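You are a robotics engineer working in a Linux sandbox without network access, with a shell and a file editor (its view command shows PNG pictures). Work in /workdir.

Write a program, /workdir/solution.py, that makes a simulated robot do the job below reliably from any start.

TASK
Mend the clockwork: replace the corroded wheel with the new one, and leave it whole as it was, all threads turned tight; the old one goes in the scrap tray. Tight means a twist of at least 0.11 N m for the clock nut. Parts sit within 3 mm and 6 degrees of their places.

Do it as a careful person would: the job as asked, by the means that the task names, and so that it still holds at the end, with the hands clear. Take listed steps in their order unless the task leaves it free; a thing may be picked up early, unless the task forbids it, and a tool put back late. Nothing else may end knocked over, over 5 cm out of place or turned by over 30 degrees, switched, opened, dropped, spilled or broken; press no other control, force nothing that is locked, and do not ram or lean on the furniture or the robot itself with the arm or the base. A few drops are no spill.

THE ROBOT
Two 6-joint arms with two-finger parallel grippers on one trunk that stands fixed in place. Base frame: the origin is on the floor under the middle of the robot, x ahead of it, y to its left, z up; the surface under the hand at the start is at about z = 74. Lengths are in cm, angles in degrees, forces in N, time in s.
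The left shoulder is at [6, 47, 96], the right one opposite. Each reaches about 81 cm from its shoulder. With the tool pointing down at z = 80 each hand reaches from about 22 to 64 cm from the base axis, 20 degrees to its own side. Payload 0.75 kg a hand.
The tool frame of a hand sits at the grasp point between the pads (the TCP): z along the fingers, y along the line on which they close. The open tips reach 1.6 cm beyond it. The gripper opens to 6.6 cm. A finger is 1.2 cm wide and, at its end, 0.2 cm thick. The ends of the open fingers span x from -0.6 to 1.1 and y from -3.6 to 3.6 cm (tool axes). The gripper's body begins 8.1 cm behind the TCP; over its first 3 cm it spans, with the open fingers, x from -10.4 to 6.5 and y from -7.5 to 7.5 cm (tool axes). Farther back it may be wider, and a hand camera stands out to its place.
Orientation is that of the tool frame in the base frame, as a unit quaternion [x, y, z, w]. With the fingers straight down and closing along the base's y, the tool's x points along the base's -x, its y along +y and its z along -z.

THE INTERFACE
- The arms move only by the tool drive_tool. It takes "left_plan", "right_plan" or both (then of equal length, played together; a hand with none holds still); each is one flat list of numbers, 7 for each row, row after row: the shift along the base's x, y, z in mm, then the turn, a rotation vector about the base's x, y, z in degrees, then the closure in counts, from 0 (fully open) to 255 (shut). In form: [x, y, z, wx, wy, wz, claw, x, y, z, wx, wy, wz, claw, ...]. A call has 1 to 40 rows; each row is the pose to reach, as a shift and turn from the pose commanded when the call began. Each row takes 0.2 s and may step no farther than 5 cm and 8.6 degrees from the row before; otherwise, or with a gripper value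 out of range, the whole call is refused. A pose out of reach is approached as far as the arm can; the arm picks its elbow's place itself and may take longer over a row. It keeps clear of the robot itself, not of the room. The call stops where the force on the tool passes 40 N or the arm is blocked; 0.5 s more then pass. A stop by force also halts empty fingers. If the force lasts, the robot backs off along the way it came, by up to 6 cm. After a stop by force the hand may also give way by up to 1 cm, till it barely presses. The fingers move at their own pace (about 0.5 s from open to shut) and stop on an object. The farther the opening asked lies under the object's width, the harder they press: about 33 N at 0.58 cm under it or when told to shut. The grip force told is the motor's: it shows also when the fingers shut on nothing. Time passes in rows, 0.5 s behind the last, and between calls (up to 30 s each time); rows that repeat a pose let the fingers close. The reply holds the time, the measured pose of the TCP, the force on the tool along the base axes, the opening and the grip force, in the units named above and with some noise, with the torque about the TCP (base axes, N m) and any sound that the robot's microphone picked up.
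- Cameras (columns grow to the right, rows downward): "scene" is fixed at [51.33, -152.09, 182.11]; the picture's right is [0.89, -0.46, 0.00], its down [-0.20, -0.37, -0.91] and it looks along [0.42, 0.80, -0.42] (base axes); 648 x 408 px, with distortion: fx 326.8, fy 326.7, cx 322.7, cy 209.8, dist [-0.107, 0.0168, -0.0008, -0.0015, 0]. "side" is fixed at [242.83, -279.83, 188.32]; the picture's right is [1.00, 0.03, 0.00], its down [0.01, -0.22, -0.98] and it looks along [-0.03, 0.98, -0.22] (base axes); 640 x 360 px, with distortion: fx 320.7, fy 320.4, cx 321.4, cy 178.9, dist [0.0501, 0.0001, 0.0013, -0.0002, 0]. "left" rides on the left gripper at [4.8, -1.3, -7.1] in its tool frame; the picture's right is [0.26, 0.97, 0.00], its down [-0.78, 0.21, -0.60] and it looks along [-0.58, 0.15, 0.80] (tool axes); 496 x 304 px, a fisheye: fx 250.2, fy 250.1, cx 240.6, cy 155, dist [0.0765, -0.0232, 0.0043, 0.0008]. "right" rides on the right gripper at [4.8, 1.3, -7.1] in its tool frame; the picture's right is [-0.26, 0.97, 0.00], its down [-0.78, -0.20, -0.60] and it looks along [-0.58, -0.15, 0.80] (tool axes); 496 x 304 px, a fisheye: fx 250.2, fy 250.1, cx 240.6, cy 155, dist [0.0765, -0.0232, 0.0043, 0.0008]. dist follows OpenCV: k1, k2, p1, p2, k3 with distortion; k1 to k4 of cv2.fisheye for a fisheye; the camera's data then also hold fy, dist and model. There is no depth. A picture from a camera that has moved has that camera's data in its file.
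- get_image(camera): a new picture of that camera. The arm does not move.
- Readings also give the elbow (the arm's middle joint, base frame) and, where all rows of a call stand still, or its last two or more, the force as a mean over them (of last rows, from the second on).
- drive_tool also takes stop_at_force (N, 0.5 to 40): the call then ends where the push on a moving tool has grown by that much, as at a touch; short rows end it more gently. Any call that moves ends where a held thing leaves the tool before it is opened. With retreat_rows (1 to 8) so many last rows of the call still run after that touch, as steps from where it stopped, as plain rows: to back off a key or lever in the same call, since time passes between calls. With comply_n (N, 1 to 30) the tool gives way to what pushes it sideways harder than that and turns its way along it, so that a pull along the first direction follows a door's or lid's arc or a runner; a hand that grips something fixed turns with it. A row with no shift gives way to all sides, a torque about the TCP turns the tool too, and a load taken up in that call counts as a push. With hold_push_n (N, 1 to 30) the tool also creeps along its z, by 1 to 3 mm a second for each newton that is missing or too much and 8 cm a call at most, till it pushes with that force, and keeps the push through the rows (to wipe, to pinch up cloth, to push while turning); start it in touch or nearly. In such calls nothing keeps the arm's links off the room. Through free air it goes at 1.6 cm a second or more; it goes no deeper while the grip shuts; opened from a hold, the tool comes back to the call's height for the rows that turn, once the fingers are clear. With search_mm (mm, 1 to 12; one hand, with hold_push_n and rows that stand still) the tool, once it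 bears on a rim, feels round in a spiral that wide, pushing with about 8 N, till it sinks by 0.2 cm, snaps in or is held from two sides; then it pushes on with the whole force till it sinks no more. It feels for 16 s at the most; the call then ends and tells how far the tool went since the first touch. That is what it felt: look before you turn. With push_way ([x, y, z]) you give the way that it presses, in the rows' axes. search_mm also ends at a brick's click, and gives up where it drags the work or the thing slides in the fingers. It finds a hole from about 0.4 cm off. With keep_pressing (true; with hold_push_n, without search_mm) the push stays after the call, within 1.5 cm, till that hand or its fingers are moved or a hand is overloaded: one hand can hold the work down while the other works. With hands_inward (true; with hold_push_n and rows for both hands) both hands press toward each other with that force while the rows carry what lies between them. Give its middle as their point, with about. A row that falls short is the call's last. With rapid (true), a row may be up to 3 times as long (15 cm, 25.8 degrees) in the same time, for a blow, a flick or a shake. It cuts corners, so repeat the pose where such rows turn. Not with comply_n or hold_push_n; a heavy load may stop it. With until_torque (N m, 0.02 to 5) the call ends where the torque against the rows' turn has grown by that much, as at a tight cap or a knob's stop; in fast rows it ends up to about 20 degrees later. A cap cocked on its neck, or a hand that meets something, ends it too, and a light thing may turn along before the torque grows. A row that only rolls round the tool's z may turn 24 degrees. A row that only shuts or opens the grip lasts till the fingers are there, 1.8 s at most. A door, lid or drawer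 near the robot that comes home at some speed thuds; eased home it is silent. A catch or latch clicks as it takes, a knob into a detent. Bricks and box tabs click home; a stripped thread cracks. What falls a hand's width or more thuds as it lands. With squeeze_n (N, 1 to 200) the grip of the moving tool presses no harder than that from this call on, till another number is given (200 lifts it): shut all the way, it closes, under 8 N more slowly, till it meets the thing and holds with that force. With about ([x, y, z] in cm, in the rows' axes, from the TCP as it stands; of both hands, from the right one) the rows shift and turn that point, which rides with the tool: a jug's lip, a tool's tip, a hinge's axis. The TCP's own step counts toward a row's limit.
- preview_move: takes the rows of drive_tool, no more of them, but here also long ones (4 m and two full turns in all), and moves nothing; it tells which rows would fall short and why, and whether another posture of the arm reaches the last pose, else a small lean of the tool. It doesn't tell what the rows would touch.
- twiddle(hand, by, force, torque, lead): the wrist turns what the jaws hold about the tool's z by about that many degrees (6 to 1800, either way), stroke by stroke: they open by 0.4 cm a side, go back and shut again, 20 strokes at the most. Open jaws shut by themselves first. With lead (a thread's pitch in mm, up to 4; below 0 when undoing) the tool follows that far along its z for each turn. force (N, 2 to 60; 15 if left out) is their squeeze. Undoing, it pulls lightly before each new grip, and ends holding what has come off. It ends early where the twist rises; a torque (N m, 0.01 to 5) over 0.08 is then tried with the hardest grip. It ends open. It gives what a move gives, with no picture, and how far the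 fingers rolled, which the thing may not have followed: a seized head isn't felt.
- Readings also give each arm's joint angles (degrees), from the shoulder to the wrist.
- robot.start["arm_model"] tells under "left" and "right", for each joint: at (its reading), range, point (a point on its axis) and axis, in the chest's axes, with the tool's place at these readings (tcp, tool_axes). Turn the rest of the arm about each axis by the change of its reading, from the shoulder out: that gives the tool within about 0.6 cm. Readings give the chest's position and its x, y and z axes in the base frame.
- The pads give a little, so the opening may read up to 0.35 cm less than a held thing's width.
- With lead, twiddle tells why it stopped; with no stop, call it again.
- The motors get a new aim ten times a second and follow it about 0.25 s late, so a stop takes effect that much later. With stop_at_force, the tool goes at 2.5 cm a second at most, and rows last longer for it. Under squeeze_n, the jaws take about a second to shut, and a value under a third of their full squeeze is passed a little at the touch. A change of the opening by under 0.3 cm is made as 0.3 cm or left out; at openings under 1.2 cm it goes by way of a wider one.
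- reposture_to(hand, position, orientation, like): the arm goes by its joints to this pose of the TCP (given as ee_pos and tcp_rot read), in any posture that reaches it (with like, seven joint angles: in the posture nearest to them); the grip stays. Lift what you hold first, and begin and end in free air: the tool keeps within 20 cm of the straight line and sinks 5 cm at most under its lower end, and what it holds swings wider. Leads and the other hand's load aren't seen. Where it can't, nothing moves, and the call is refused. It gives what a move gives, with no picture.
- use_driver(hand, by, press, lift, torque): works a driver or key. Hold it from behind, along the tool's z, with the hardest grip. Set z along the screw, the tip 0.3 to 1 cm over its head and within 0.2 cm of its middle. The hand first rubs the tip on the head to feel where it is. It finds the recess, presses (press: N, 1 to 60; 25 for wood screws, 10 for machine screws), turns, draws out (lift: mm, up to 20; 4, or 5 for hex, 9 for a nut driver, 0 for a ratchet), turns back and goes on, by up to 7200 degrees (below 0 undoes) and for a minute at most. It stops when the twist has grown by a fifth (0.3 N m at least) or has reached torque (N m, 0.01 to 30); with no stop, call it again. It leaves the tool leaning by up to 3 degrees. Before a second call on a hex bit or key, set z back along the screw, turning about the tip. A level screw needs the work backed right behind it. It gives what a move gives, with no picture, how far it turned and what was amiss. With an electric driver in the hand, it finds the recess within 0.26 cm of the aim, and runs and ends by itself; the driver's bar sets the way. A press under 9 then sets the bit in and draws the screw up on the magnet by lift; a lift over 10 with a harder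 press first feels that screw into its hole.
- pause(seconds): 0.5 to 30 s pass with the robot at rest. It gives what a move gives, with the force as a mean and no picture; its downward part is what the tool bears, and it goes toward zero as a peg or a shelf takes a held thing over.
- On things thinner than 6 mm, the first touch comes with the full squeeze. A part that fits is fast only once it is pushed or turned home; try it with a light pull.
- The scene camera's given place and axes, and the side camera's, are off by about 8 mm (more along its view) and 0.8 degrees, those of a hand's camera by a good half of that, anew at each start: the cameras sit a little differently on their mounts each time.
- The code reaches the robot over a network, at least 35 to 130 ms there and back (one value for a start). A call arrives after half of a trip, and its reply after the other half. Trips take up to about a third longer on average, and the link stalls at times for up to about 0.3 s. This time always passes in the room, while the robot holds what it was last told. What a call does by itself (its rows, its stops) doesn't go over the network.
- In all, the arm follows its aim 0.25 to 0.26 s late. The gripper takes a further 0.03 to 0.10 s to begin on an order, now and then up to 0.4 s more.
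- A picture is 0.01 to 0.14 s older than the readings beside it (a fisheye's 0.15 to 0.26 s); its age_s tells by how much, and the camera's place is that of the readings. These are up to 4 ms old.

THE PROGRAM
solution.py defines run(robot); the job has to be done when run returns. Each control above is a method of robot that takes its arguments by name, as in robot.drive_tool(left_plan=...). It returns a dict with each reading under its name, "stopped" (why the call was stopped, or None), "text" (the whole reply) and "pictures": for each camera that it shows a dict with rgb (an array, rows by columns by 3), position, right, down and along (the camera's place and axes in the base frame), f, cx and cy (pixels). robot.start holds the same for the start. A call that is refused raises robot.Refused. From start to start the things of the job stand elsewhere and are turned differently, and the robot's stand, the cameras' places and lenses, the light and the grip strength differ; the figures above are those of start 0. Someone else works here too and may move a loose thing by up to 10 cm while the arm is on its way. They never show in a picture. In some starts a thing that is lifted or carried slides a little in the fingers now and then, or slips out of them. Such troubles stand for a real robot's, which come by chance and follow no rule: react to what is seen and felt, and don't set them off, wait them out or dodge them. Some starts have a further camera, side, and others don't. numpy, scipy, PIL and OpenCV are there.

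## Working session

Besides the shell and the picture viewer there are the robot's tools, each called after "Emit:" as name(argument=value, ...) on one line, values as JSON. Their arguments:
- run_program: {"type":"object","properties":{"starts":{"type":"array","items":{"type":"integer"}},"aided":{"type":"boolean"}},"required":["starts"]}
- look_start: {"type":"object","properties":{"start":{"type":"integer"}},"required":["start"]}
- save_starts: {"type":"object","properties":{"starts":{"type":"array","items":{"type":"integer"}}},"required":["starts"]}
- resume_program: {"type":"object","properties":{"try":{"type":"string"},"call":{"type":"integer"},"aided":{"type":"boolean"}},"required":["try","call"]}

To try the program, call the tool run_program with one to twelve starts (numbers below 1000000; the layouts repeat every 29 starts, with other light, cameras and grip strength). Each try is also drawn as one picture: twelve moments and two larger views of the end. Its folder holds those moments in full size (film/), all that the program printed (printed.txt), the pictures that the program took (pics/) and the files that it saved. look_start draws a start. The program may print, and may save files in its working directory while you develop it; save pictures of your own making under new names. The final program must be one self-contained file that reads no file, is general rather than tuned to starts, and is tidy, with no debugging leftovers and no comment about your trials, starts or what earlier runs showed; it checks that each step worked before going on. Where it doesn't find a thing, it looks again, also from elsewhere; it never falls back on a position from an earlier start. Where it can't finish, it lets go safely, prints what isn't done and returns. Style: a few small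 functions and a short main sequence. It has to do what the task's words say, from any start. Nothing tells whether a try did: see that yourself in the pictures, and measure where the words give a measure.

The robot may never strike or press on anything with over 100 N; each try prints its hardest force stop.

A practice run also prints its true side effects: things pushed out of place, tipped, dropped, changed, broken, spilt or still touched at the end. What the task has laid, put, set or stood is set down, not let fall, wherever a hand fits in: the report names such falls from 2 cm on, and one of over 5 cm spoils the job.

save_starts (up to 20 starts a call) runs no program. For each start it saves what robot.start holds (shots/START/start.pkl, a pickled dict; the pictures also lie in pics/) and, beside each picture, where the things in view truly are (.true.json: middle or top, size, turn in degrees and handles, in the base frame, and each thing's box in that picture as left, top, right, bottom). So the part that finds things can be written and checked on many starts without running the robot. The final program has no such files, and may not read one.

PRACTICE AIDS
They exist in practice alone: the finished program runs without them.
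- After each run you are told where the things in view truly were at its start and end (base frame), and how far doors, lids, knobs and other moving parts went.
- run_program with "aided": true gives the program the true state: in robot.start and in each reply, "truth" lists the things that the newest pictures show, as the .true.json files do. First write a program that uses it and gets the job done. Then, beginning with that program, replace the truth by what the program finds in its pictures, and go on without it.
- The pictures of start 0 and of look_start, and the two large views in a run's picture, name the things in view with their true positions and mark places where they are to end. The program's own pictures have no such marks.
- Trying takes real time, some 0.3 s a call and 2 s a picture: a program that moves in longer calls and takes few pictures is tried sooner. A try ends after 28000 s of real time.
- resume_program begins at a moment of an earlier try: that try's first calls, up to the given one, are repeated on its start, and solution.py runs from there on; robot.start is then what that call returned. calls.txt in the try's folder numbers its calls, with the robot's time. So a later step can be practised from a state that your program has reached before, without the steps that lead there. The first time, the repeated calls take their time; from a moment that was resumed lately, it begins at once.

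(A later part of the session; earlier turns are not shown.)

```bash
cd /workdir && ls && wc -l src/*.py && cat src/a_geometry.py src/b_shapes.py
```

```text
__pycache__
an1.py
an10.py
an2.py
an3.py
an4.py
an5.py
an6.py
an7.py
an8.py
an9.py
arm.py
ba1.pkl
ba1.py
ba2.py
ba3.pkl
ba3.py
ba4.py
ba5.py
build.sh
dd.py
dev.py
dv.py
e1.py
ed.py
full.py
g1.py
g2.py
g3.py
g4.py
job.py
lay.py
lg.sh
lib0.py
mont.py
old
p1.py
p2.py
pics
runs
shots
sm.py
solution.py
src
st1.py
start0
state.pkl
state_dial.pkl
state_dialgrip.pkl
state_dialheld.pkl
state_hands.pkl
state_hour.pkl
state_hw.pkl
state_loose.pkl
state_loose2.pkl
state_minu.pkl
state_nut.pkl
state_oldheld.pkl
state_overold.pkl
summ.py
t1.py
t10.py
t11.py
t12.py
t13.py
t14.py
t15.py
t16.py
t17.py
t18.py
t19.py
t2.py
t3.py
t4.py
t5.py
t6.py
t7.py
t8.py
t9.py
tab.py
tr.py
v
vis.py
x1.py
x2.py
x3.py
x4.py
ym.py
zm.py
   87 src/a_geometry.py
  150 src/b_shapes.py
  125 src/c_vision.py
  303 src/d_arm.py
   99 src/e_table.py
  255 src/f_bench.py
  439 src/g_work.py
   19 src/z_main.py
 1477 total
"""Mends the clockwork: strips the clock's front, swaps the corroded wheel and builds it all up again.

Poses are 4 x 4 matrices in cm and degrees. The clock's frame lies on the table under its middle, with x
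toward twelve o'clock; a part's frame lies at its foot, with x toward twelve as well.
"""
from collections import namedtuple
from contextlib import suppress
from copy import copy
from dataclasses import dataclass, replace

import cv2
import numpy as np
from numpy.linalg import inv, norm
from scipy.ndimage import binary_opening, distance_transform_edt, gaussian_filter1d, map_coordinates
from scipy.optimize import least_squares
from scipy.spatial.transform import Rotation

TABLE = 74.0        # height of the table
CARRY = 95.0        # height of the TCP at which any part clears the clock
TIPS = 1.6          # how far the fingertips reach beyond the TCP
PADS = 0.27         # where the middle of the pads lies along the tool's x


class Trouble(Exception):
    """A step did not work."""


class Lost(Trouble):
    """A part has left the fingers, or is not where it lay."""

    def __init__(self, part, pose):
        super().__init__(f'the {part.name} is lost')
        self.part, self.pose = part, pose


# ---------------------------------------------------------------- geometry

def frame(rotation, position):
    pose = np.eye(4)
    pose[:3, :3], pose[:3, 3] = rotation, position
    return pose


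def shift(x=0.0, y=0.0, z=0.0):
    return frame(np.eye(3), (x, y, z))


def turn(x=0.0, y=0.0, z=0.0):
    return frame(cv2.Rodrigues(np.radians([x, y, z]))[0], 0)


def apply(pose, points):
    return np.asarray(points, float) @ pose[:3, :3].T + pose[:3, 3]


def twist(start, end):
    """The shift and the rotation vector, in base axes, that lead from one pose to another."""
    rotation = Rotation.from_matrix(end[:3, :3] @ start[:3, :3].T)
    return np.r_[end[:3, 3] - start[:3, 3], rotation.as_rotvec(degrees=True)]


def bearing(vector):
    return np.degrees(np.arctan2(vector[1], vector[0]))


def heading(pose):
    return bearing(pose[:, 0])


def tilt(pose):
    return np.degrees(np.arccos(np.clip(pose[2, 2], -1, 1)))


def wrap(angle):
    return (angle + 180) % 360 - 180


def polar(radius, angle, z=0.0):
    return np.array([radius * np.cos(np.radians(angle)), radius * np.sin(np.radians(angle)), z])


def flat(position, yaw=0.0):
    """A pose that stands level on the table."""
    return shift(position[0], position[1], TABLE) @ turn(z=yaw)


DOWN = turn(y=180)  # the tool pointing down, its camera looking ahead along x
# ---------------------------------------------------------------- what things look like
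# An outline has one row for each piece of edge: its middle, its run, the colour that is stronger on its
# left, and how much lower it shows when its outer side faces the camera (nan: it does not show then).

LIGHT, WHITE, COOL = np.ones(3) / 3, np.array([0, 0, 1.0]), np.array([-1.0, 0, 1])
BRASS, GREEN, GREY = np.array([0, 1, -1.15]), np.array([-1.0, 1, 0]), np.array([-1.8, 0, 1.4])
PINS = [polar(8.6, angle, 10.1) for angle in (0, 125, 235)]     # the tops of the pins that hold the dial


def chain(corners, colour, drop=0.0):
    corners = np.asarray(corners, float)
    runs = np.diff(corners, axis=0)
    return np.c_[corners[:-1] + runs / 2, runs, np.tile([*colour, drop], (len(runs), 1))]


def line(start, end, colour, count, drop=0.0):
    return chain(np.linspace(start, end, count + 1), colour, drop)


def ring(radius, z, colour, count, drop=0.0, centre=(0, 0, 0), arc=(0, 360)):
    radius /= np.cos(np.radians(arc[1] - arc[0]) / count / 2)
    return chain([polar(radius, angle, z) + centre for angle in np.linspace(*arc, count + 1)], colour, drop)


def box(x, y, z, colour, count, drop=0.0):
    corners = [(x, -y, z), (x, y, z), (-x, y, z), (-x, -y, z), (x, -y, z)]
    return np.vstack([line(a, b, colour, count, drop) for a, b in zip(corners, corners[1:])])


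def moved(outline, pose):
    return np.c_[apply(pose, outline[:, :3]), outline[:, 3:6] @ pose[:3, :3].T, outline[:, 6:]]


def bar(start, end, z, count, angle=0.0):
    """Both sides of a dark bar along a radius; start and end are (radius, half width)."""
    (r0, w0), (r1, w1) = start, end
    sides = line((r0, -w0, z), (r1, -w1, z), -LIGHT, count), line((r1, w1, z), (r0, w0, z), -LIGHT, count)
    return moved(np.vstack(sides), turn(z=angle))


def stump(radius, start, end, z, count):
    """The flanks and the far end of a brass cylinder that lies along y."""
    arch = chain([(x, end, z + rise) for x, rise, _ in (polar(radius, angle) for angle in range(30, 151, 24))], BRASS)
    arch[:, 9] = 2 * (arch[:, 2] - z)
    return np.vstack([line((radius, start, z), (radius, end, z), BRASS, count), arch,
                      line((-radius, end, z), (-radius, start, z), BRASS, count)])


def dial_marks():
    """The flanks of the numerals and the three eyes: what tells how the dial is turned."""
    marks = []
    for hour, numeral in enumerate('XII I II III IIII V VI VII VIII IX X XI'.split()):
        half = sum(0.14 if letter == 'I' else 0.35 for letter in numeral) - 0.06
        flanks = bar((5.6, half), (6.9, half), 0.9, 3, -30 * hour)
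        marks.append(flanks[np.repeat([numeral[-1] == 'I', numeral[0] == 'I'], 3)])
    for angle in map(bearing, PINS):
        marks.append(ring(0.74, 0.75, BRASS, 10, 0.75, polar(8.6, angle), (angle - 100, angle + 100)))
    return np.vstack(marks)


def finger_edges(width, side):
    """The edges of the two fingers, in the tool's frame; the near finger hides its own when nearly shut."""
    edges = []
    for sign in (1, -1):
        tip = np.array([-0.324, sign * (width / 2 + 0.004), TIPS])
        back = tip + (0.983, sign * 0.183, 0)
        front = np.array([-2.19, sign * 0.604, -6])
        flank = np.array([0.78, sign * 1.78, -4])
        runs = [(back + flank, back + 0.03 * flank, 24)]
        if sign == side or width > 3.2:
            runs += [(tip + 0.03 * front, tip + front, 30), (tip + (0.7, 0, 0), tip + (0.19, 0, 0), 8)]
        edges += [line(*(a, b)[::sign], GREY, count) for a, b, count in runs]
    return np.vstack(edges)


def finger_hull(width, sign):
    """Points all over a finger, in the tool's frame."""
    slices = [(1.6, -0.35, 0.66, 0, 0.2), (-3, -2, 1.6, 0.46, 2.25), (-4.6, -2.6, 2.4, 0.6, 3), (-6.3, -2, 2.6, 0.7, 3.4)]
    return [(x, sign * (width / 2 + y), z) for z, x0, x1, y0, y1 in [*np.linspace(*slices[:2], 7), *slices[2:]]
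            for x in np.linspace(x0, x1, 4) for y in (y0, y1)]


def gripper_hull(width):
    body = [(x, y, -8.1) for x in np.linspace(-10.4, 6.5, 15) for y in np.linspace(-7.5, 7.5, 13)]
    return finger_hull(width, 1) + finger_hull(width, -1) + body


@dataclass(eq=False)
class Part:
    name: str
    outline: np.ndarray
    solid: list                 # upright cylinders that fill it: x, y, top, radius
    radius: float
    height: float
    seat: tuple = None          # its foot on the clock
    entry: float = 0.0          # how far over the seat it meets its post
    tips: float = 0.0           # how far over its foot the fingertips hold it
    width: float = 0.0          # its width in the grip
    marks: np.ndarray = None    # the outline that tells how it is turned
    blade: float = 0.0          # the length of a clock hand
    upright: 'Part' = None      # of a part that has toppled: the same on its foot
    lean: tuple = (0, 0)        # and how the tool has to lean for it to tip back


def hand_solid(radius, length):
    return [(0, 0, 1, radius)] + [(x, 0, 0.2, 0.5) for x in np.linspace(1.5, length - 0.5, 7)]


def small_wheel(name, colour):
    outline = np.vstack([ring(3.08, 0.3, colour, 40, 0.3), ring(0.24, 1.7, -LIGHT, 10)])
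    return Part(name, outline, [(0, 0, 0.3, 3.1), (0, 0, 1.7, 0.85)], 3.1, 1.7, (-2.97, 2.97, 6.8), 1.9, 0.6, 1.5)


def toppled(part):
    """The nut or a clock hand on its head, and on its side with its foot toward y."""
    radius, half = part.radius, 0.5 if part.blade else 0.575
    body = stump(radius, 0, half, radius, 2)
    on_head = replace(part, upright=part, lean=(0, -48))
    on_side = replace(on_head, outline=np.vstack([body, moved(body, turn(z=180))]), solid=[(0, 0, 2 * radius, radius)],
                      height=2 * radius, tips=0.6, width=part.height, lean=(-48, 0))
    if not part.blade:
        on_head.outline = np.vstack([ring(radius, 2 * half, BRASS, 28, 2 * half), part.outline[28:]])
        return [on_head, replace(on_side, marks=stump(0.6, half, part.height - half, radius, 1))]
    on_head.marks = moved(part.marks, shift(z=0.83))
    edge = moved(bar((1.4, 0.12), (part.marks[:, 0].max(), 0.12), 0, 8), turn(y=6))
    return [on_head] + [replace(on_side, marks=moved(edge, shift(0, 0.41, radius) @ turn(z=way)), blade=blade)
                        for way, blade in ((0, part.blade), (180, -part.blade))]


NEW_WHEEL, OLD_WHEEL = small_wheel('new wheel', BRASS), small_wheel('corroded wheel', GREEN)
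HOUR_WHEEL = Part('hour wheel', np.vstack([ring(3.3, 0.4, BRASS, 40, 0.4), ring(0.42, 3.6, -LIGHT, 10)]),
                  [(0, 0, 0.4, 3.3), (0, 0, 3.6, 0.75)], 3.3, 3.6, (0, 0, 7.5), 6.1, 1.9, 1.45)
DIAL = Part('dial ring', np.vstack([ring(7.75, 0.9, WHITE, 90), ring(5.1, 0.9, -WHITE, 60)]),
            [(*polar(6.45, angle, 0.9), 1.6) for angle in range(0, 360, 15)] + [(*pin[:2], 0.8, 0.75) for pin in PINS],
            9.3, 0.9, (0, 0, 8.8), 1.3, 0.05, 3.0, dial_marks())
HOUR_HAND = Part('hour hand', np.vstack([ring(1.03, 1, BRASS, 28, 0.95), ring(0.63, 1, -LIGHT, 14)]),
                 hand_solid(1.03, 5.8), 1.05, 1, (0, 0, 10.2), 3.4, 0.35, 2.0,
                 bar((1.4, 0.175), (3.6, 0.175), 0.17, 6), 5.8)
MINUTE_HAND = Part('minute hand', np.vstack([ring(0.845, 1, BRASS, 28, 1), box(0.28, 0.28, 1, -LIGHT, 2)]),
                   hand_solid(0.85, 7.5), 0.85, 1, (0, 0, 11.3), 2.3, 0.35, 1.66,
                   np.vstack([bar((1.3, 0.2), (6.3, 0.14), 0.17, 12), bar((6.7, 0.28), (7.3, 0.07), 0.17, 3)]), 7.5)
NUT = Part('clock nut', np.vstack([ring(1.05, 1.5, BRASS, 28, 1.2), ring(0.25, 1.5, -LIGHT, 10)]),
           [(0, 0, 1.5, 1.05)], 1.05, 1.5, (0, 0, 12.8), 0.8, 0.45, 2.05)
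FRONT = NUT, MINUTE_HAND, HOUR_HAND, DIAL, HOUR_WHEEL     # what lies over the corroded wheel, from the top down
TOPPLED = {part: toppled(part) for part in (NUT, MINUTE_HAND, HOUR_HAND)}
RIM = box(6.5, 5.5, 2.4, COOL, 6, 2.4)
TRAY = Part('scrap tray', RIM, [(*point, 1) for point in RIM[:, :3]], 8.5, 2.4)
POSTS = [(0, 0, 13.6, 0.4), (*NEW_WHEEL.seat[:2], 8.6, 0.25)] + [(*pin, 0.5) for pin in PINS]
PLATE = np.vstack([box(9.62, 9.62, 6.48, COOL, 30)]
                  + [ring(0.375, 6.65, LIGHT, 10, centre=polar(11.77, angle)) for angle in range(45, 360, 90)])
```

```bash
cd /workdir && cat src/c_vision.py src/d_arm.py
```

```text
# ---------------------------------------------------------------- seeing

class View:
    """A picture from a hand's camera, with the place it was taken from."""

    def __init__(self, picture, tool, mount):
        self.lens, self.tool, self.eye = picture, tool, tool @ mount
        self.rgb = picture['rgb'].astype(np.float32)
        self.hidden = np.pad(np.zeros(np.subtract(self.rgb.shape[:2], 6), np.uint8), 3, constant_values=1)

    def gilded(self):
        """The same view with its glare given the colour of brass."""
        view = copy(self)
        view.rgb = self.rgb - np.maximum(self.rgb[..., 1:2] - 205, 0) * np.float32([0, 0, 2])
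        return view

    def pixels(self, points):
        x, y, z = np.moveaxis(apply(inv(self.eye), points), -1, 0)
        radius = np.hypot(x, y) + 1e-9
        angle = np.minimum(np.arctan2(radius, z), 1.4)
        scale = angle * np.polyval([*self.lens['dist'][::-1], 1], angle * angle) / radius
        u, v = self.lens['cx'] + self.lens['f'] * scale * x, self.lens['cy'] + self.lens['fy'] * scale * y
        return np.nan_to_num(np.stack([u, v], -1), nan=-99.0)

    def hide(self, points):
        """Leave out what lies behind the hull of these points."""
        hull = cv2.convexHull(self.pixels(points).round().astype(np.int32))
        cv2.fillConvexPoly(self.hidden, hull, 1)
        cv2.polylines(self.hidden, [hull], True, 1, 4)

    def shows(self, pixels):
        u, v = np.moveaxis(np.clip(pixels.round().astype(int), 0, np.subtract(self.hidden.shape[::-1], 1)), -1, 0)
        return self.hidden[v, u] == 0

    def colours(self, pixels):
        chunks = np.array_split(pixels.astype(np.float32), len(pixels) // 30000 + 1)
        return np.vstack([cv2.remap(self.rgb, chunk, None, cv2.INTER_LINEAR, borderMode=cv2.BORDER_REPLICATE)
                          for chunk in chunks])

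    def trace(self, outline, pose, shifts=0.0):
        """Where an outline's points show from here, and their runs in the picture."""
        placed = moved(outline, pose)
        points, runs = placed[:, :3] + shifts, placed[:, 3:6]
        facing = (np.cross(runs, pose[:3, 2]) * (self.eye[:3, 3] - points)).sum(-1) > 0
        points = points - np.where(facing, outline[:, 9], 0)[..., None] * pose[:3, 2]
        pixels = self.pixels(points)
        return points, pixels, (self.pixels(points + 0.1 * runs) - pixels) * 10

    def match(self, outline, pose, shifts, width):
        """For each shift of an outline, how many of its pieces have their colour on their left, and how many show."""
        _, pixels, runs = self.trace(outline, pose, shifts)
        gap = runs[..., ::-1] * (-width, width) / norm(outline[:, 3:6], axis=1, keepdims=True)
        left, right = self.colours(pixels - gap), self.colours(pixels + gap)
        contrast = ((left - right) * outline[:, 6:9]).sum(-1) / ((left + right).mean(-1) / 2 + 20)
        shown = self.shows(pixels - gap) & self.shows(pixels + gap)
        return (np.clip(contrast / 0.15, -1, 1) * shown).sum(1), shown.sum(1)

    def edges(self, pixels, runs, colour, reach):
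        """For each piece of outline its normal, the distance to the best edge, and whether there is one."""
        normals = runs[:, ::-1] * (-1, 1) / (norm(runs, axis=1, keepdims=True) + 1e-9)
        steps = np.arange(-reach - 2, reach + 2.1, 0.5)
        across = pixels[:, None] + steps[:, None] * normals[:, None]
        profile = np.mean([self.colours(across + part * runs[:, None]) for part in np.linspace(-0.4, 0.4, 5)], 0)
        slope = -2 * gaussian_filter1d((profile * colour[:, None]).sum(-1), 1.4, order=1)
        before, middle, after = slope[:, :-2], slope[:, 1:-1], slope[:, 2:]
        steps = steps[1:-1]
        peaks = (middle >= before) & (middle > after) & (middle > 2.5) & (abs(steps) <= reach)
        best = np.arange(len(pixels)), (peaks * middle * np.exp(-0.5 * (steps / reach) ** 2)).argmax(1)
        fine = 0.25 * (before - after)[best] / np.minimum((before - 2 * middle + after)[best], -1e-6)
        return normals, steps[best[1]] + fine, peaks[best]


def search(views, outline, pose, span, step, yaws=(0,), allowed=None):
    """The best place for an outline within span of a pose, and how well it matches there (1: fully)."""
    grid = np.arange(-span, span + step / 2, step)
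    shifts = np.stack(np.meshgrid(grid, grid, 0.0), -1).reshape(-1, 1, 3)
    if allowed:
        shifts = shifts[allowed(pose[:3, 3] + shifts[:, 0])]
    best, best_score = pose, 0.0
    for yaw in yaws if len(shifts) else ():
        matched, shown = np.sum([view.match(outline, pose @ turn(z=yaw), shifts, step) for view in views], 0)
        scores = matched / np.maximum(shown, 0.6 * len(outline) * len(views))
        if scores.max() > best_score:
            best, best_score = shift(*shifts[scores.argmax(), 0]) @ pose @ turn(z=yaw), scores.max()
    return best, best_score


def fit(sights, pose, about, doubt, reaches=(8, 5, 3, 2, 2)):
    """Move a pose till its outlines lie on edges; gives it with the share of the outline that does.

    sights are pairs of a view and an outline. doubt tells how far the pose may be off, in cm along and
    degrees round the axes of the frame `about`.
    """
    def posed(change):
        return about @ shift(*change[:3]) @ turn(*change[3:]) @ inv(about) @ pose

    change, stiffness = np.zeros(6), 1 / np.asarray(doubt, float)
    for reach in reaches:
        rows, shown = [], 0
        for view, outline in sights:
            points, pixels, runs = view.trace(outline, posed(change))
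            normals, offsets, found = view.edges(pixels, runs, outline[:, 6:9], reach)
            local = apply(inv(posed(change)), points)
            slopes = [((view.pixels(apply(posed(change + d), local)) - pixels) * normals).sum(1) / 1e-3
                      for d in 1e-3 * np.eye(6)]
            rows.append(np.column_stack([*slopes, offsets])[found & view.shows(pixels)])
            shown += max(view.shows(pixels).sum(), len(outline) / 6)
        rows, step = np.vstack(rows), np.zeros(6)
        for _ in range(6):
            weights = 1 / np.hypot(1, (rows[:, 6] - rows[:, :6] @ step) / max(0.4, reach / 5))
            system = np.vstack([rows * weights[:, None], np.c_[np.diag(stiffness), -stiffness * change]])
            step = np.linalg.lstsq(system[:, :6], system[:, 6], rcond=None)[0]
        change += step
    return posed(change), (abs(rows[:, 6] - rows[:, :6] @ step) < 1).sum() / shown


def settle(views, part, pose, about, doubt, yaws, reaches=(6, 4, 3, 2, 2), least=0.4):
    """Fit a part's outline, then find its turn among yaws by its marks and fit both."""
    fitted, share = fit([(view, part.outline) for view in views], pose, about, doubt, reaches)
    if part.marks is None:
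        return fitted, share
    turned, score = search(views, part.marks, fitted, 0, 0.13, yaws)
    if score < least:
        return fitted, 0.0
    return fit([(view, np.vstack([part.outline, part.marks])) for view in views], turned, about, doubt, (3, 2, 2))
# ---------------------------------------------------------------- moving

JOINTS = [0, 1, 3, 4, 5, 6]                             # the real joints among the seven readings
PLAY = np.array([0.31, 0.8, 0.38, 0.1, 0.1, 0.32])      # how far each joint trails its command, degrees
SPAN = 59.5                                             # usable distance from shoulder to wrist
WRIST = 20.0                                            # from the wrist to the TCP
ROLL = 165.0                                            # usable roll to either side
CUBE = np.mgrid[-1:1:15j, -1:1:15j, -1:1:15j].reshape(3, -1).T


def within_reach(far, high):
    """Whether the wrist gets so far from the shoulder and so high over it."""
    return np.hypot(far, high) - 0.25 * np.minimum(high, 0) <= SPAN


class Arm:
    """One arm, with its measured joint offsets and camera mount, and the play in its joints."""

    def __init__(self, robot, name):
        self.robot, self.name, self.reply = robot, name, robot.start
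        self.side = 1 if name == 'left' else -1
        model, chest = robot.start['arm_model'][name], np.array(robot.start['chest position'])
        self.rest, self.pivots, self.axes = (np.array(model[key], float)[JOINTS] for key in ('at', 'point', 'axis'))
        self.signs = np.array([-self.side, 1, 1, -self.side, 1, -self.side])    # to count both arms' joints alike
        self.rest, self.pivots, self.axes = self.rest * self.signs, self.pivots + chest, self.axes * self.signs[:, None]
        self.shoulder = self.pivots[1]
        self.tool = frame(Rotation.from_matrix(np.transpose(model['tool_axes'])).as_matrix(), model['tcp'] + chest)
        right, along = (0.256 * self.side, 0.9667, 0), (-0.577, 0.1525 * self.side, 0.8024)
        axes = Rotation.from_matrix(np.transpose([right, np.cross(along, right), along]))
        self.mount = frame(axes.as_matrix(), (4.75, -1.3 * self.side, -7.1))
        self.offsets, self.slack = np.zeros(6), np.zeros(6)
        self.aim, self.claw = DOWN, 0           # the commanded orientation and closure
        self.load, self.held = None, None       # the part in the fingers, and its pose in the tool's frame
        self.snapped = False                    # whether a snap was heard since the last grip

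    def read(self, key):
        return self.reply[f'{self.name}_{key}']

    def angles(self):
        return np.array(self.read('joint angles'), float)[JOINTS] * self.signs

    def reading(self):
        return frame(Rotation.from_quat(self.read('tcp_rot')).as_matrix(), self.read('ee_pos'))

    def kinematics(self, angles, point=(0, 0, 0)):
        """The tool's pose at these angles, and how a point of the tool moves for a degree of each joint."""
        pose, pivots, axes = np.eye(4), [], []
        for pivot, axis, angle in zip(self.pivots, self.axes, angles - self.rest):
            pivots.append(apply(pose, pivot))
            axes.append(pose[:3, :3] @ axis)
            pose = pose @ shift(*pivot) @ turn(*axis * angle) @ shift(*-pivot)
        pose = pose @ self.tool
        return pose, np.hstack([np.radians(np.cross(axes, apply(pose, point) - pivots)), axes]).T

    def solve(self, goal, angles):
        weights = np.array([1, 1, 1, 0.2, 0.2, 0.2])
        for _ in range(30):
            pose, slopes = self.kinematics(angles)
            system = np.vstack([slopes * weights[:, None], 0.003 * np.eye(6)])
            step = np.linalg.lstsq(system, np.r_[twist(pose, goal) * weights, np.zeros(6)], rcond=None)[0]
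            angles = angles + step / max(1, abs(step).max() / 15)
            if abs(step).max() < 0.005:
                break
        return angles

    def corrected(self, angles, reading, offsets):
        return self.kinematics(angles + offsets)[0] @ inv(self.kinematics(angles)[0]) @ reading

    def pose(self):
        return self.corrected(self.angles(), self.reading(), self.offsets)

    def command(self, angles):
        """The commanded pose under which the arm, sagging, comes to these angles."""
        return self.kinematics(angles - (0, 0.5 + 1.3 * np.sin(np.radians(angles[1] + 11)), 0.25, 0, 0, 0))[0]

    def outward(self, position):
        """The direction from the shoulder to a place."""
        return bearing(np.subtract(position[:2], self.shoulder[:2]))

    def lean(self, positions):
        """How far an upright tool has to lean to reach these places."""
        far = norm(positions[..., :2] - self.shoulder[:2], axis=-1)[..., None]
        high = positions[..., 2:] - self.shoulder[2]
        leans = np.radians(np.arange(0, 45, 0.25))
        return 0.25 * (~within_reach(far - WRIST * np.sin(leans), high + WRIST * np.cos(leans))).sum(-1)

    def grasp(self, part, pitch=0.0):
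        """The tool's pose in a part's frame."""
        tips = shift(z=part.tips) @ turn(y=-pitch) @ shift(x=PADS, z=TIPS) @ DOWN
        if part is DIAL:    # by its ring, next to six o'clock
            return turn(z=7.5 * self.side) @ shift(x=-6.42) @ turn(z=-90 * self.side) @ tips
        return tips

    def reaches(self, goal):
        wrist = apply(goal, (0, 0, -WRIST)) - self.shoulder
        return within_reach(norm(wrist[:2]), wrist[2])

    def strained(self, goal):
        """Whether a pose is out of reach, or has the wrist nearly straight."""
        wrist = apply(goal, (0, 0, -WRIST)) - self.shoulder
        forearm = turn(z=bearing(wrist)) @ turn(y=100 - 1.3 * norm(wrist[:2]))
        return not self.reaches(goal) or (inv(forearm) @ goal)[2, 2] > -0.2

    def pitch(self, part, pose, least=0):
        """How far the tool has to lean forward to lift a part from this pose."""
        return next((k for k in range(least, 45) if self.reaches(shift(z=2) @ pose @ self.grasp(part, k))), 45)

    def reachable(self, goal, point=(0, 0, 0)):
        """The goal, leaning about a point of the tool as far as the arm's length asks."""
        pivot = apply(goal, point)
        axis = polar(0.25, self.outward(pivot) - 90)
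        for _ in range(160):
            if self.reaches(goal):
                break
            goal = shift(*pivot) @ turn(*axis) @ shift(*-pivot) @ goal
        return goal

    def drive(self, rows, **options):
        """Play rows of shift (cm) and turn; tells whether they ran to their end."""
        before = self.angles()
        plan = [float(value) for row in rows for value in (*10 * np.array(row[:3]), *row[3:], self.claw)]
        self.reply = self.robot.drive_tool(**{f'{self.name}_plan': plan}, **options)
        self.aim = turn(*rows[-1][3:]) @ self.aim
        self.snapped |= 'heard: snap' in self.reply['text']
        if self.reply['stopped']:
            self.aim = self.reading()
        elif 'out of reach' in self.reply['text']:
            self.aim = self.command(self.angles())
        went = self.angles() - before
        self.slack = np.where(abs(went) > 0.25, np.sign(went) * PLAY, self.slack)
        if self.load and self.read('gripper_width') < self.load.width - 0.6:
            part, self.load = self.load, None
            raise Lost(part, self.pose() @ self.held)
        return not self.reply['stopped']

    def course(self, goal):
        """The joints' readings, and how far they have to turn to bring the tool to a pose."""
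        start = self.solve(self.reading(), self.angles())
        true = start + self.offsets
        seed = true + np.eye(6)[5] * -wrap(heading(goal) - heading(self.pose()))
        end = self.solve(self.kinematics(true)[0] @ inv(self.pose()) @ self.reachable(goal), seed) - self.offsets
        end[5] = np.clip(wrap(end[5]), -ROLL, ROLL)
        return start, np.where(abs(end - start) > (0.05, 0.1, 0.1, 0.2, 0.1, 0.15), end - start, 0)

    def move(self, goal):
        """Go straight to a pose, leading each joint by its play."""
        start, way = self.course(goal)
        lead = np.where(way != 0, np.sign(way) * PLAY, self.slack)
        first, last = self.kinematics(start)[0], self.kinematics(start + way)[0]
        turned = max(norm(self.kinematics(start + part * way)[1][3:] @ way) for part in (0, 0.5, 1))
        count = int(max(norm(twist(first, last)[:3]) / 3.5, turned / 7)) + 1
        path = [self.command(start + self.slack)]
        for part in np.linspace(0, 1, count + 1):
            bow = (first + part * (last - first) - self.kinematics(start + part * way)[0])[:3, 3]
            path.append(shift(*bow) @ self.command(start + lead + part * way))
        path.append(path[-1])
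        for begin in range(0, count + 2, 24):
            if not self.drive([twist(path[begin], pose) for pose in path[begin + 1:begin + 25]]):
                return False
        went = self.solve(self.reading(), self.angles()) - start
        self.slack = np.where(abs(went) > 0.08, np.sign(went) * PLAY, np.clip(lead + way - went, -PLAY, PLAY))
        self.aim = turn(*0.4 * twist(self.aim, self.command(start + went + self.slack))[3:]) @ self.aim
        return True

    def nudge(self, error, point, rolling):
        """One small step: the shift that, through the joints' play, best takes out the error at a point."""
        before, error = self.angles(), np.r_[np.clip(error[:3], -1.2, 1.2), np.clip(error[3:], -5, 5)]
        joints = inv(self.kinematics(before + self.slack)[1])[:, :3]
        slopes = self.kinematics(before + self.offsets, point)[1]
        weights, best = np.array([1, 1, 0.4, 0.02, 0.02, 0.01]), error[:3]
        for spread in (1, 0.25, 0.06):
            shifts = best + spread * CUBE
            leads = self.slack + shifts @ joints.T
            ways = leads - np.clip(leads, -PLAY, PLAY)
            if rolling:
                ways[:, 5] = ways[:, 0] - error[5]
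            costs = (((ways @ slopes.T - error) * weights) ** 2).sum(1) + 0.002 * ((shifts - error[:3]) ** 2).sum(1)
            best, lead, way = (values[costs.argmin()] for values in (shifts, leads, ways))
        roll = way[5] + np.sign(way[5]) * PLAY[5] - lead[5] if rolling and abs(way[5]) > 0.08 else 0
        lead[5] += roll
        self.drive([np.r_[best, roll * self.aim[:3, 2]]])
        went = self.angles() - before
        self.slack = np.where(abs(went) > 0.05, np.sign(went) * PLAY, np.clip(lead, -PLAY, PLAY))

    def error(self, goal, point=(0, 0, 0)):
        return twist(self.pose() @ shift(*point), goal @ shift(*point))

    def servo(self, goal, near=0.1, level=0.25, point=(0, 0, 0), turned=None):
        """Close in on a pose till a point of the tool is near it and level with it, and turned like it."""
        goal = self.reachable(goal, point)
        for attempt in range(12):
            error = self.error(goal, point)
            error[2] *= abs(error[2]) > level
            askew = norm(error[3:]) > (1.8 if attempt < 5 else 4)
            if norm(error[:2]) < near and not error[2] and abs(error[5]) < (turned or 9) and not askew:
                return
            if askew and attempt < 8 or norm(error[:3]) > 1.5:
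                self.move(goal)
            else:
                self.nudge(error, point, bool(turned))
            if self.reply['stopped']:
                return

    def slide(self, goal, point=(0, 0, 0), force=7.0, guided=0.0):
        """Go straight up or down to a goal, unless held back with this force; gives the way that is left.

        The tool steers for the goal, but over the last `guided` cm it lets the work guide it.
        """
        goal = self.reachable(goal, point)
        way = self.error(goal, point)[2]
        sense = np.sign(way)
        for count in range(int(abs(way) / 0.1) + 8):
            error = self.error(goal, point)
            if sense * error[2] < 0.06 or count and -sense * self.read('ft_force')[2] > force:
                break
            step, free = np.array([0, 0, sense * min(0.25, abs(error[2])), 0, 0, 0]), abs(error[2]) > guided
            if free or not count:
                self.nudge(step + free * error * (1, 1, 0, 0, 0, 1), point, True)
            else:
                read, true = (self.kinematics(self.angles() + offsets)[1] for offsets in (0, self.offsets))
                self.drive([read @ np.linalg.solve(true, step)])
        return sense * self.error(goal, point)[2]

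    def feel(self):
        """Feel round on a rim till the load sinks in."""
        self.drive([np.zeros(6)] * 2, hold_push_n=2, search_mm=4, push_way=[0, 0, -1])

    def roll(self, angle, rise=0.0, centre=0.0, **options):
        """Turn clockwise, as seen from above, about a point on the tool's x."""
        count, lever = int(abs(angle) / (8 if centre else 20)) + 1, centre * self.aim[:3, 0]
        rows = [np.r_[0, 0, rise, angle * self.aim[:3, 2]] * min(1, k / count) for k in range(1, count + 2)]
        self.drive([row + np.r_[lever - apply(turn(*row[3:]), lever), 0, 0, 0] for row in rows], **options)

    def grip(self, width, rows=3):
        self.claw = round(np.interp(width, (0, 1, 1.9, 3.5, 5, 6.6), (255, 220, 180, 120, 60, 0)))
        self.drive([np.zeros(6)] * rows)
        return self.read('gripper_width')

    def picture(self):
        return self.robot.get_image(camera=self.name)['pictures'][self.name]

    def look(self):
        view = View(self.picture(), self.pose(), self.mount)
        for sign in (1, -1):
            view.hide(apply(view.tool, finger_hull(self.read('gripper_width'), sign)))
        if self.load:
            self.see_load(view)
        return view

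    def reach(self, goal):
        self.slide(goal)
        self.servo(goal, near=0.25, level=1)

    def grab(self, part, pose, turned=0):
        """Shut the fingers on a part at this pose, with the grip turned by so much; tells whether they hold it."""
        held = inv(self.pose()) @ pose @ turn(z=turned)
        if abs(self.grip(0) - part.width) > 0.4:
            return False
        held = shift(y=-(held @ self.grasp(part))[1, 3]) @ held
        self.load, self.held, self.snapped = part, held if part.marks is None else held @ turn(z=-turned), False
        return True

    def ease(self):
        self.nudge(np.array([0, 0, 0.1, 0, 0, 0]), (0, 0, 0), False)

    def let_go(self):
        """Ease the push, open the fingers a little and lift them clear."""
        part, self.load = self.load, None
        self.ease()
        self.grip(max(self.read('gripper_width'), part.width if part else 0) + 1.5)
        self.move(shift(z=3) @ self.pose())

    def see_load(self, view):
        """Measure how the part sits in the fingers, then leave it out of the view."""
        part, pose = self.load, view.tool @ self.held
        pads = view.tool @ shift(x=PADS, z=1)
        if part is DIAL:
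            pose, share = settle([view], part, pose, pads, (0.5, 0.2, 0.4, 5, 3, 4), np.arange(-12, 12, 0.5),
                                 (16, 12, 8, 5, 3, 2), 0.15)
        else:
            pose, _ = search([view], part.outline, pose, 0.72, 0.08,
                             allowed=lambda places: abs(apply(inv(view.tool), places)[:, 1]) < 0.12)
            pose, share = settle([view], part, pose, pads, (0.4, 0.06, 0.2, 1, 3, 3), np.arange(-30, 30, 0.5))
        if share > 0.5:
            self.held = inv(view.tool) @ pose
        radii, heights = (4.85, 8.1) if part is DIAL else (0, part.radius), (0, min(part.height, 1.5))
        for angle in range(0, 360, 15):
            sector = [polar(radius, angle + step, z) for radius in radii for step in (0, 15) for z in heights]
            view.hide(apply(view.tool @ self.held, sector))

    def measure_mount(self, least):
        """Find how the camera sits from the fingers at three openings, if so much of their edges shows."""
        sights = []
        for width in (1.5, 3.5, 6.6):
            edges = finger_edges(self.grip(width, 4), self.side)
            sights.append((View(self.picture(), DOWN, self.mount), edges))
        guesses = [search([sights[-1][0]], edges, shift(z=z) @ DOWN, 1.2, 0.1)[0] for z in np.arange(-1, 1.1, 0.4)]
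        fits = [fit(sights, guess, DOWN @ self.mount, (1, 1, 1, 1.5, 1.5, 1.5), (10, 7, 5, 3, 2, 2))
                for guess in guesses]
        tool, share = max(fits, key=lambda result: result[1])
        if share > least:
            self.mount = inv(tool) @ DOWN @ self.mount
        return share > least
```

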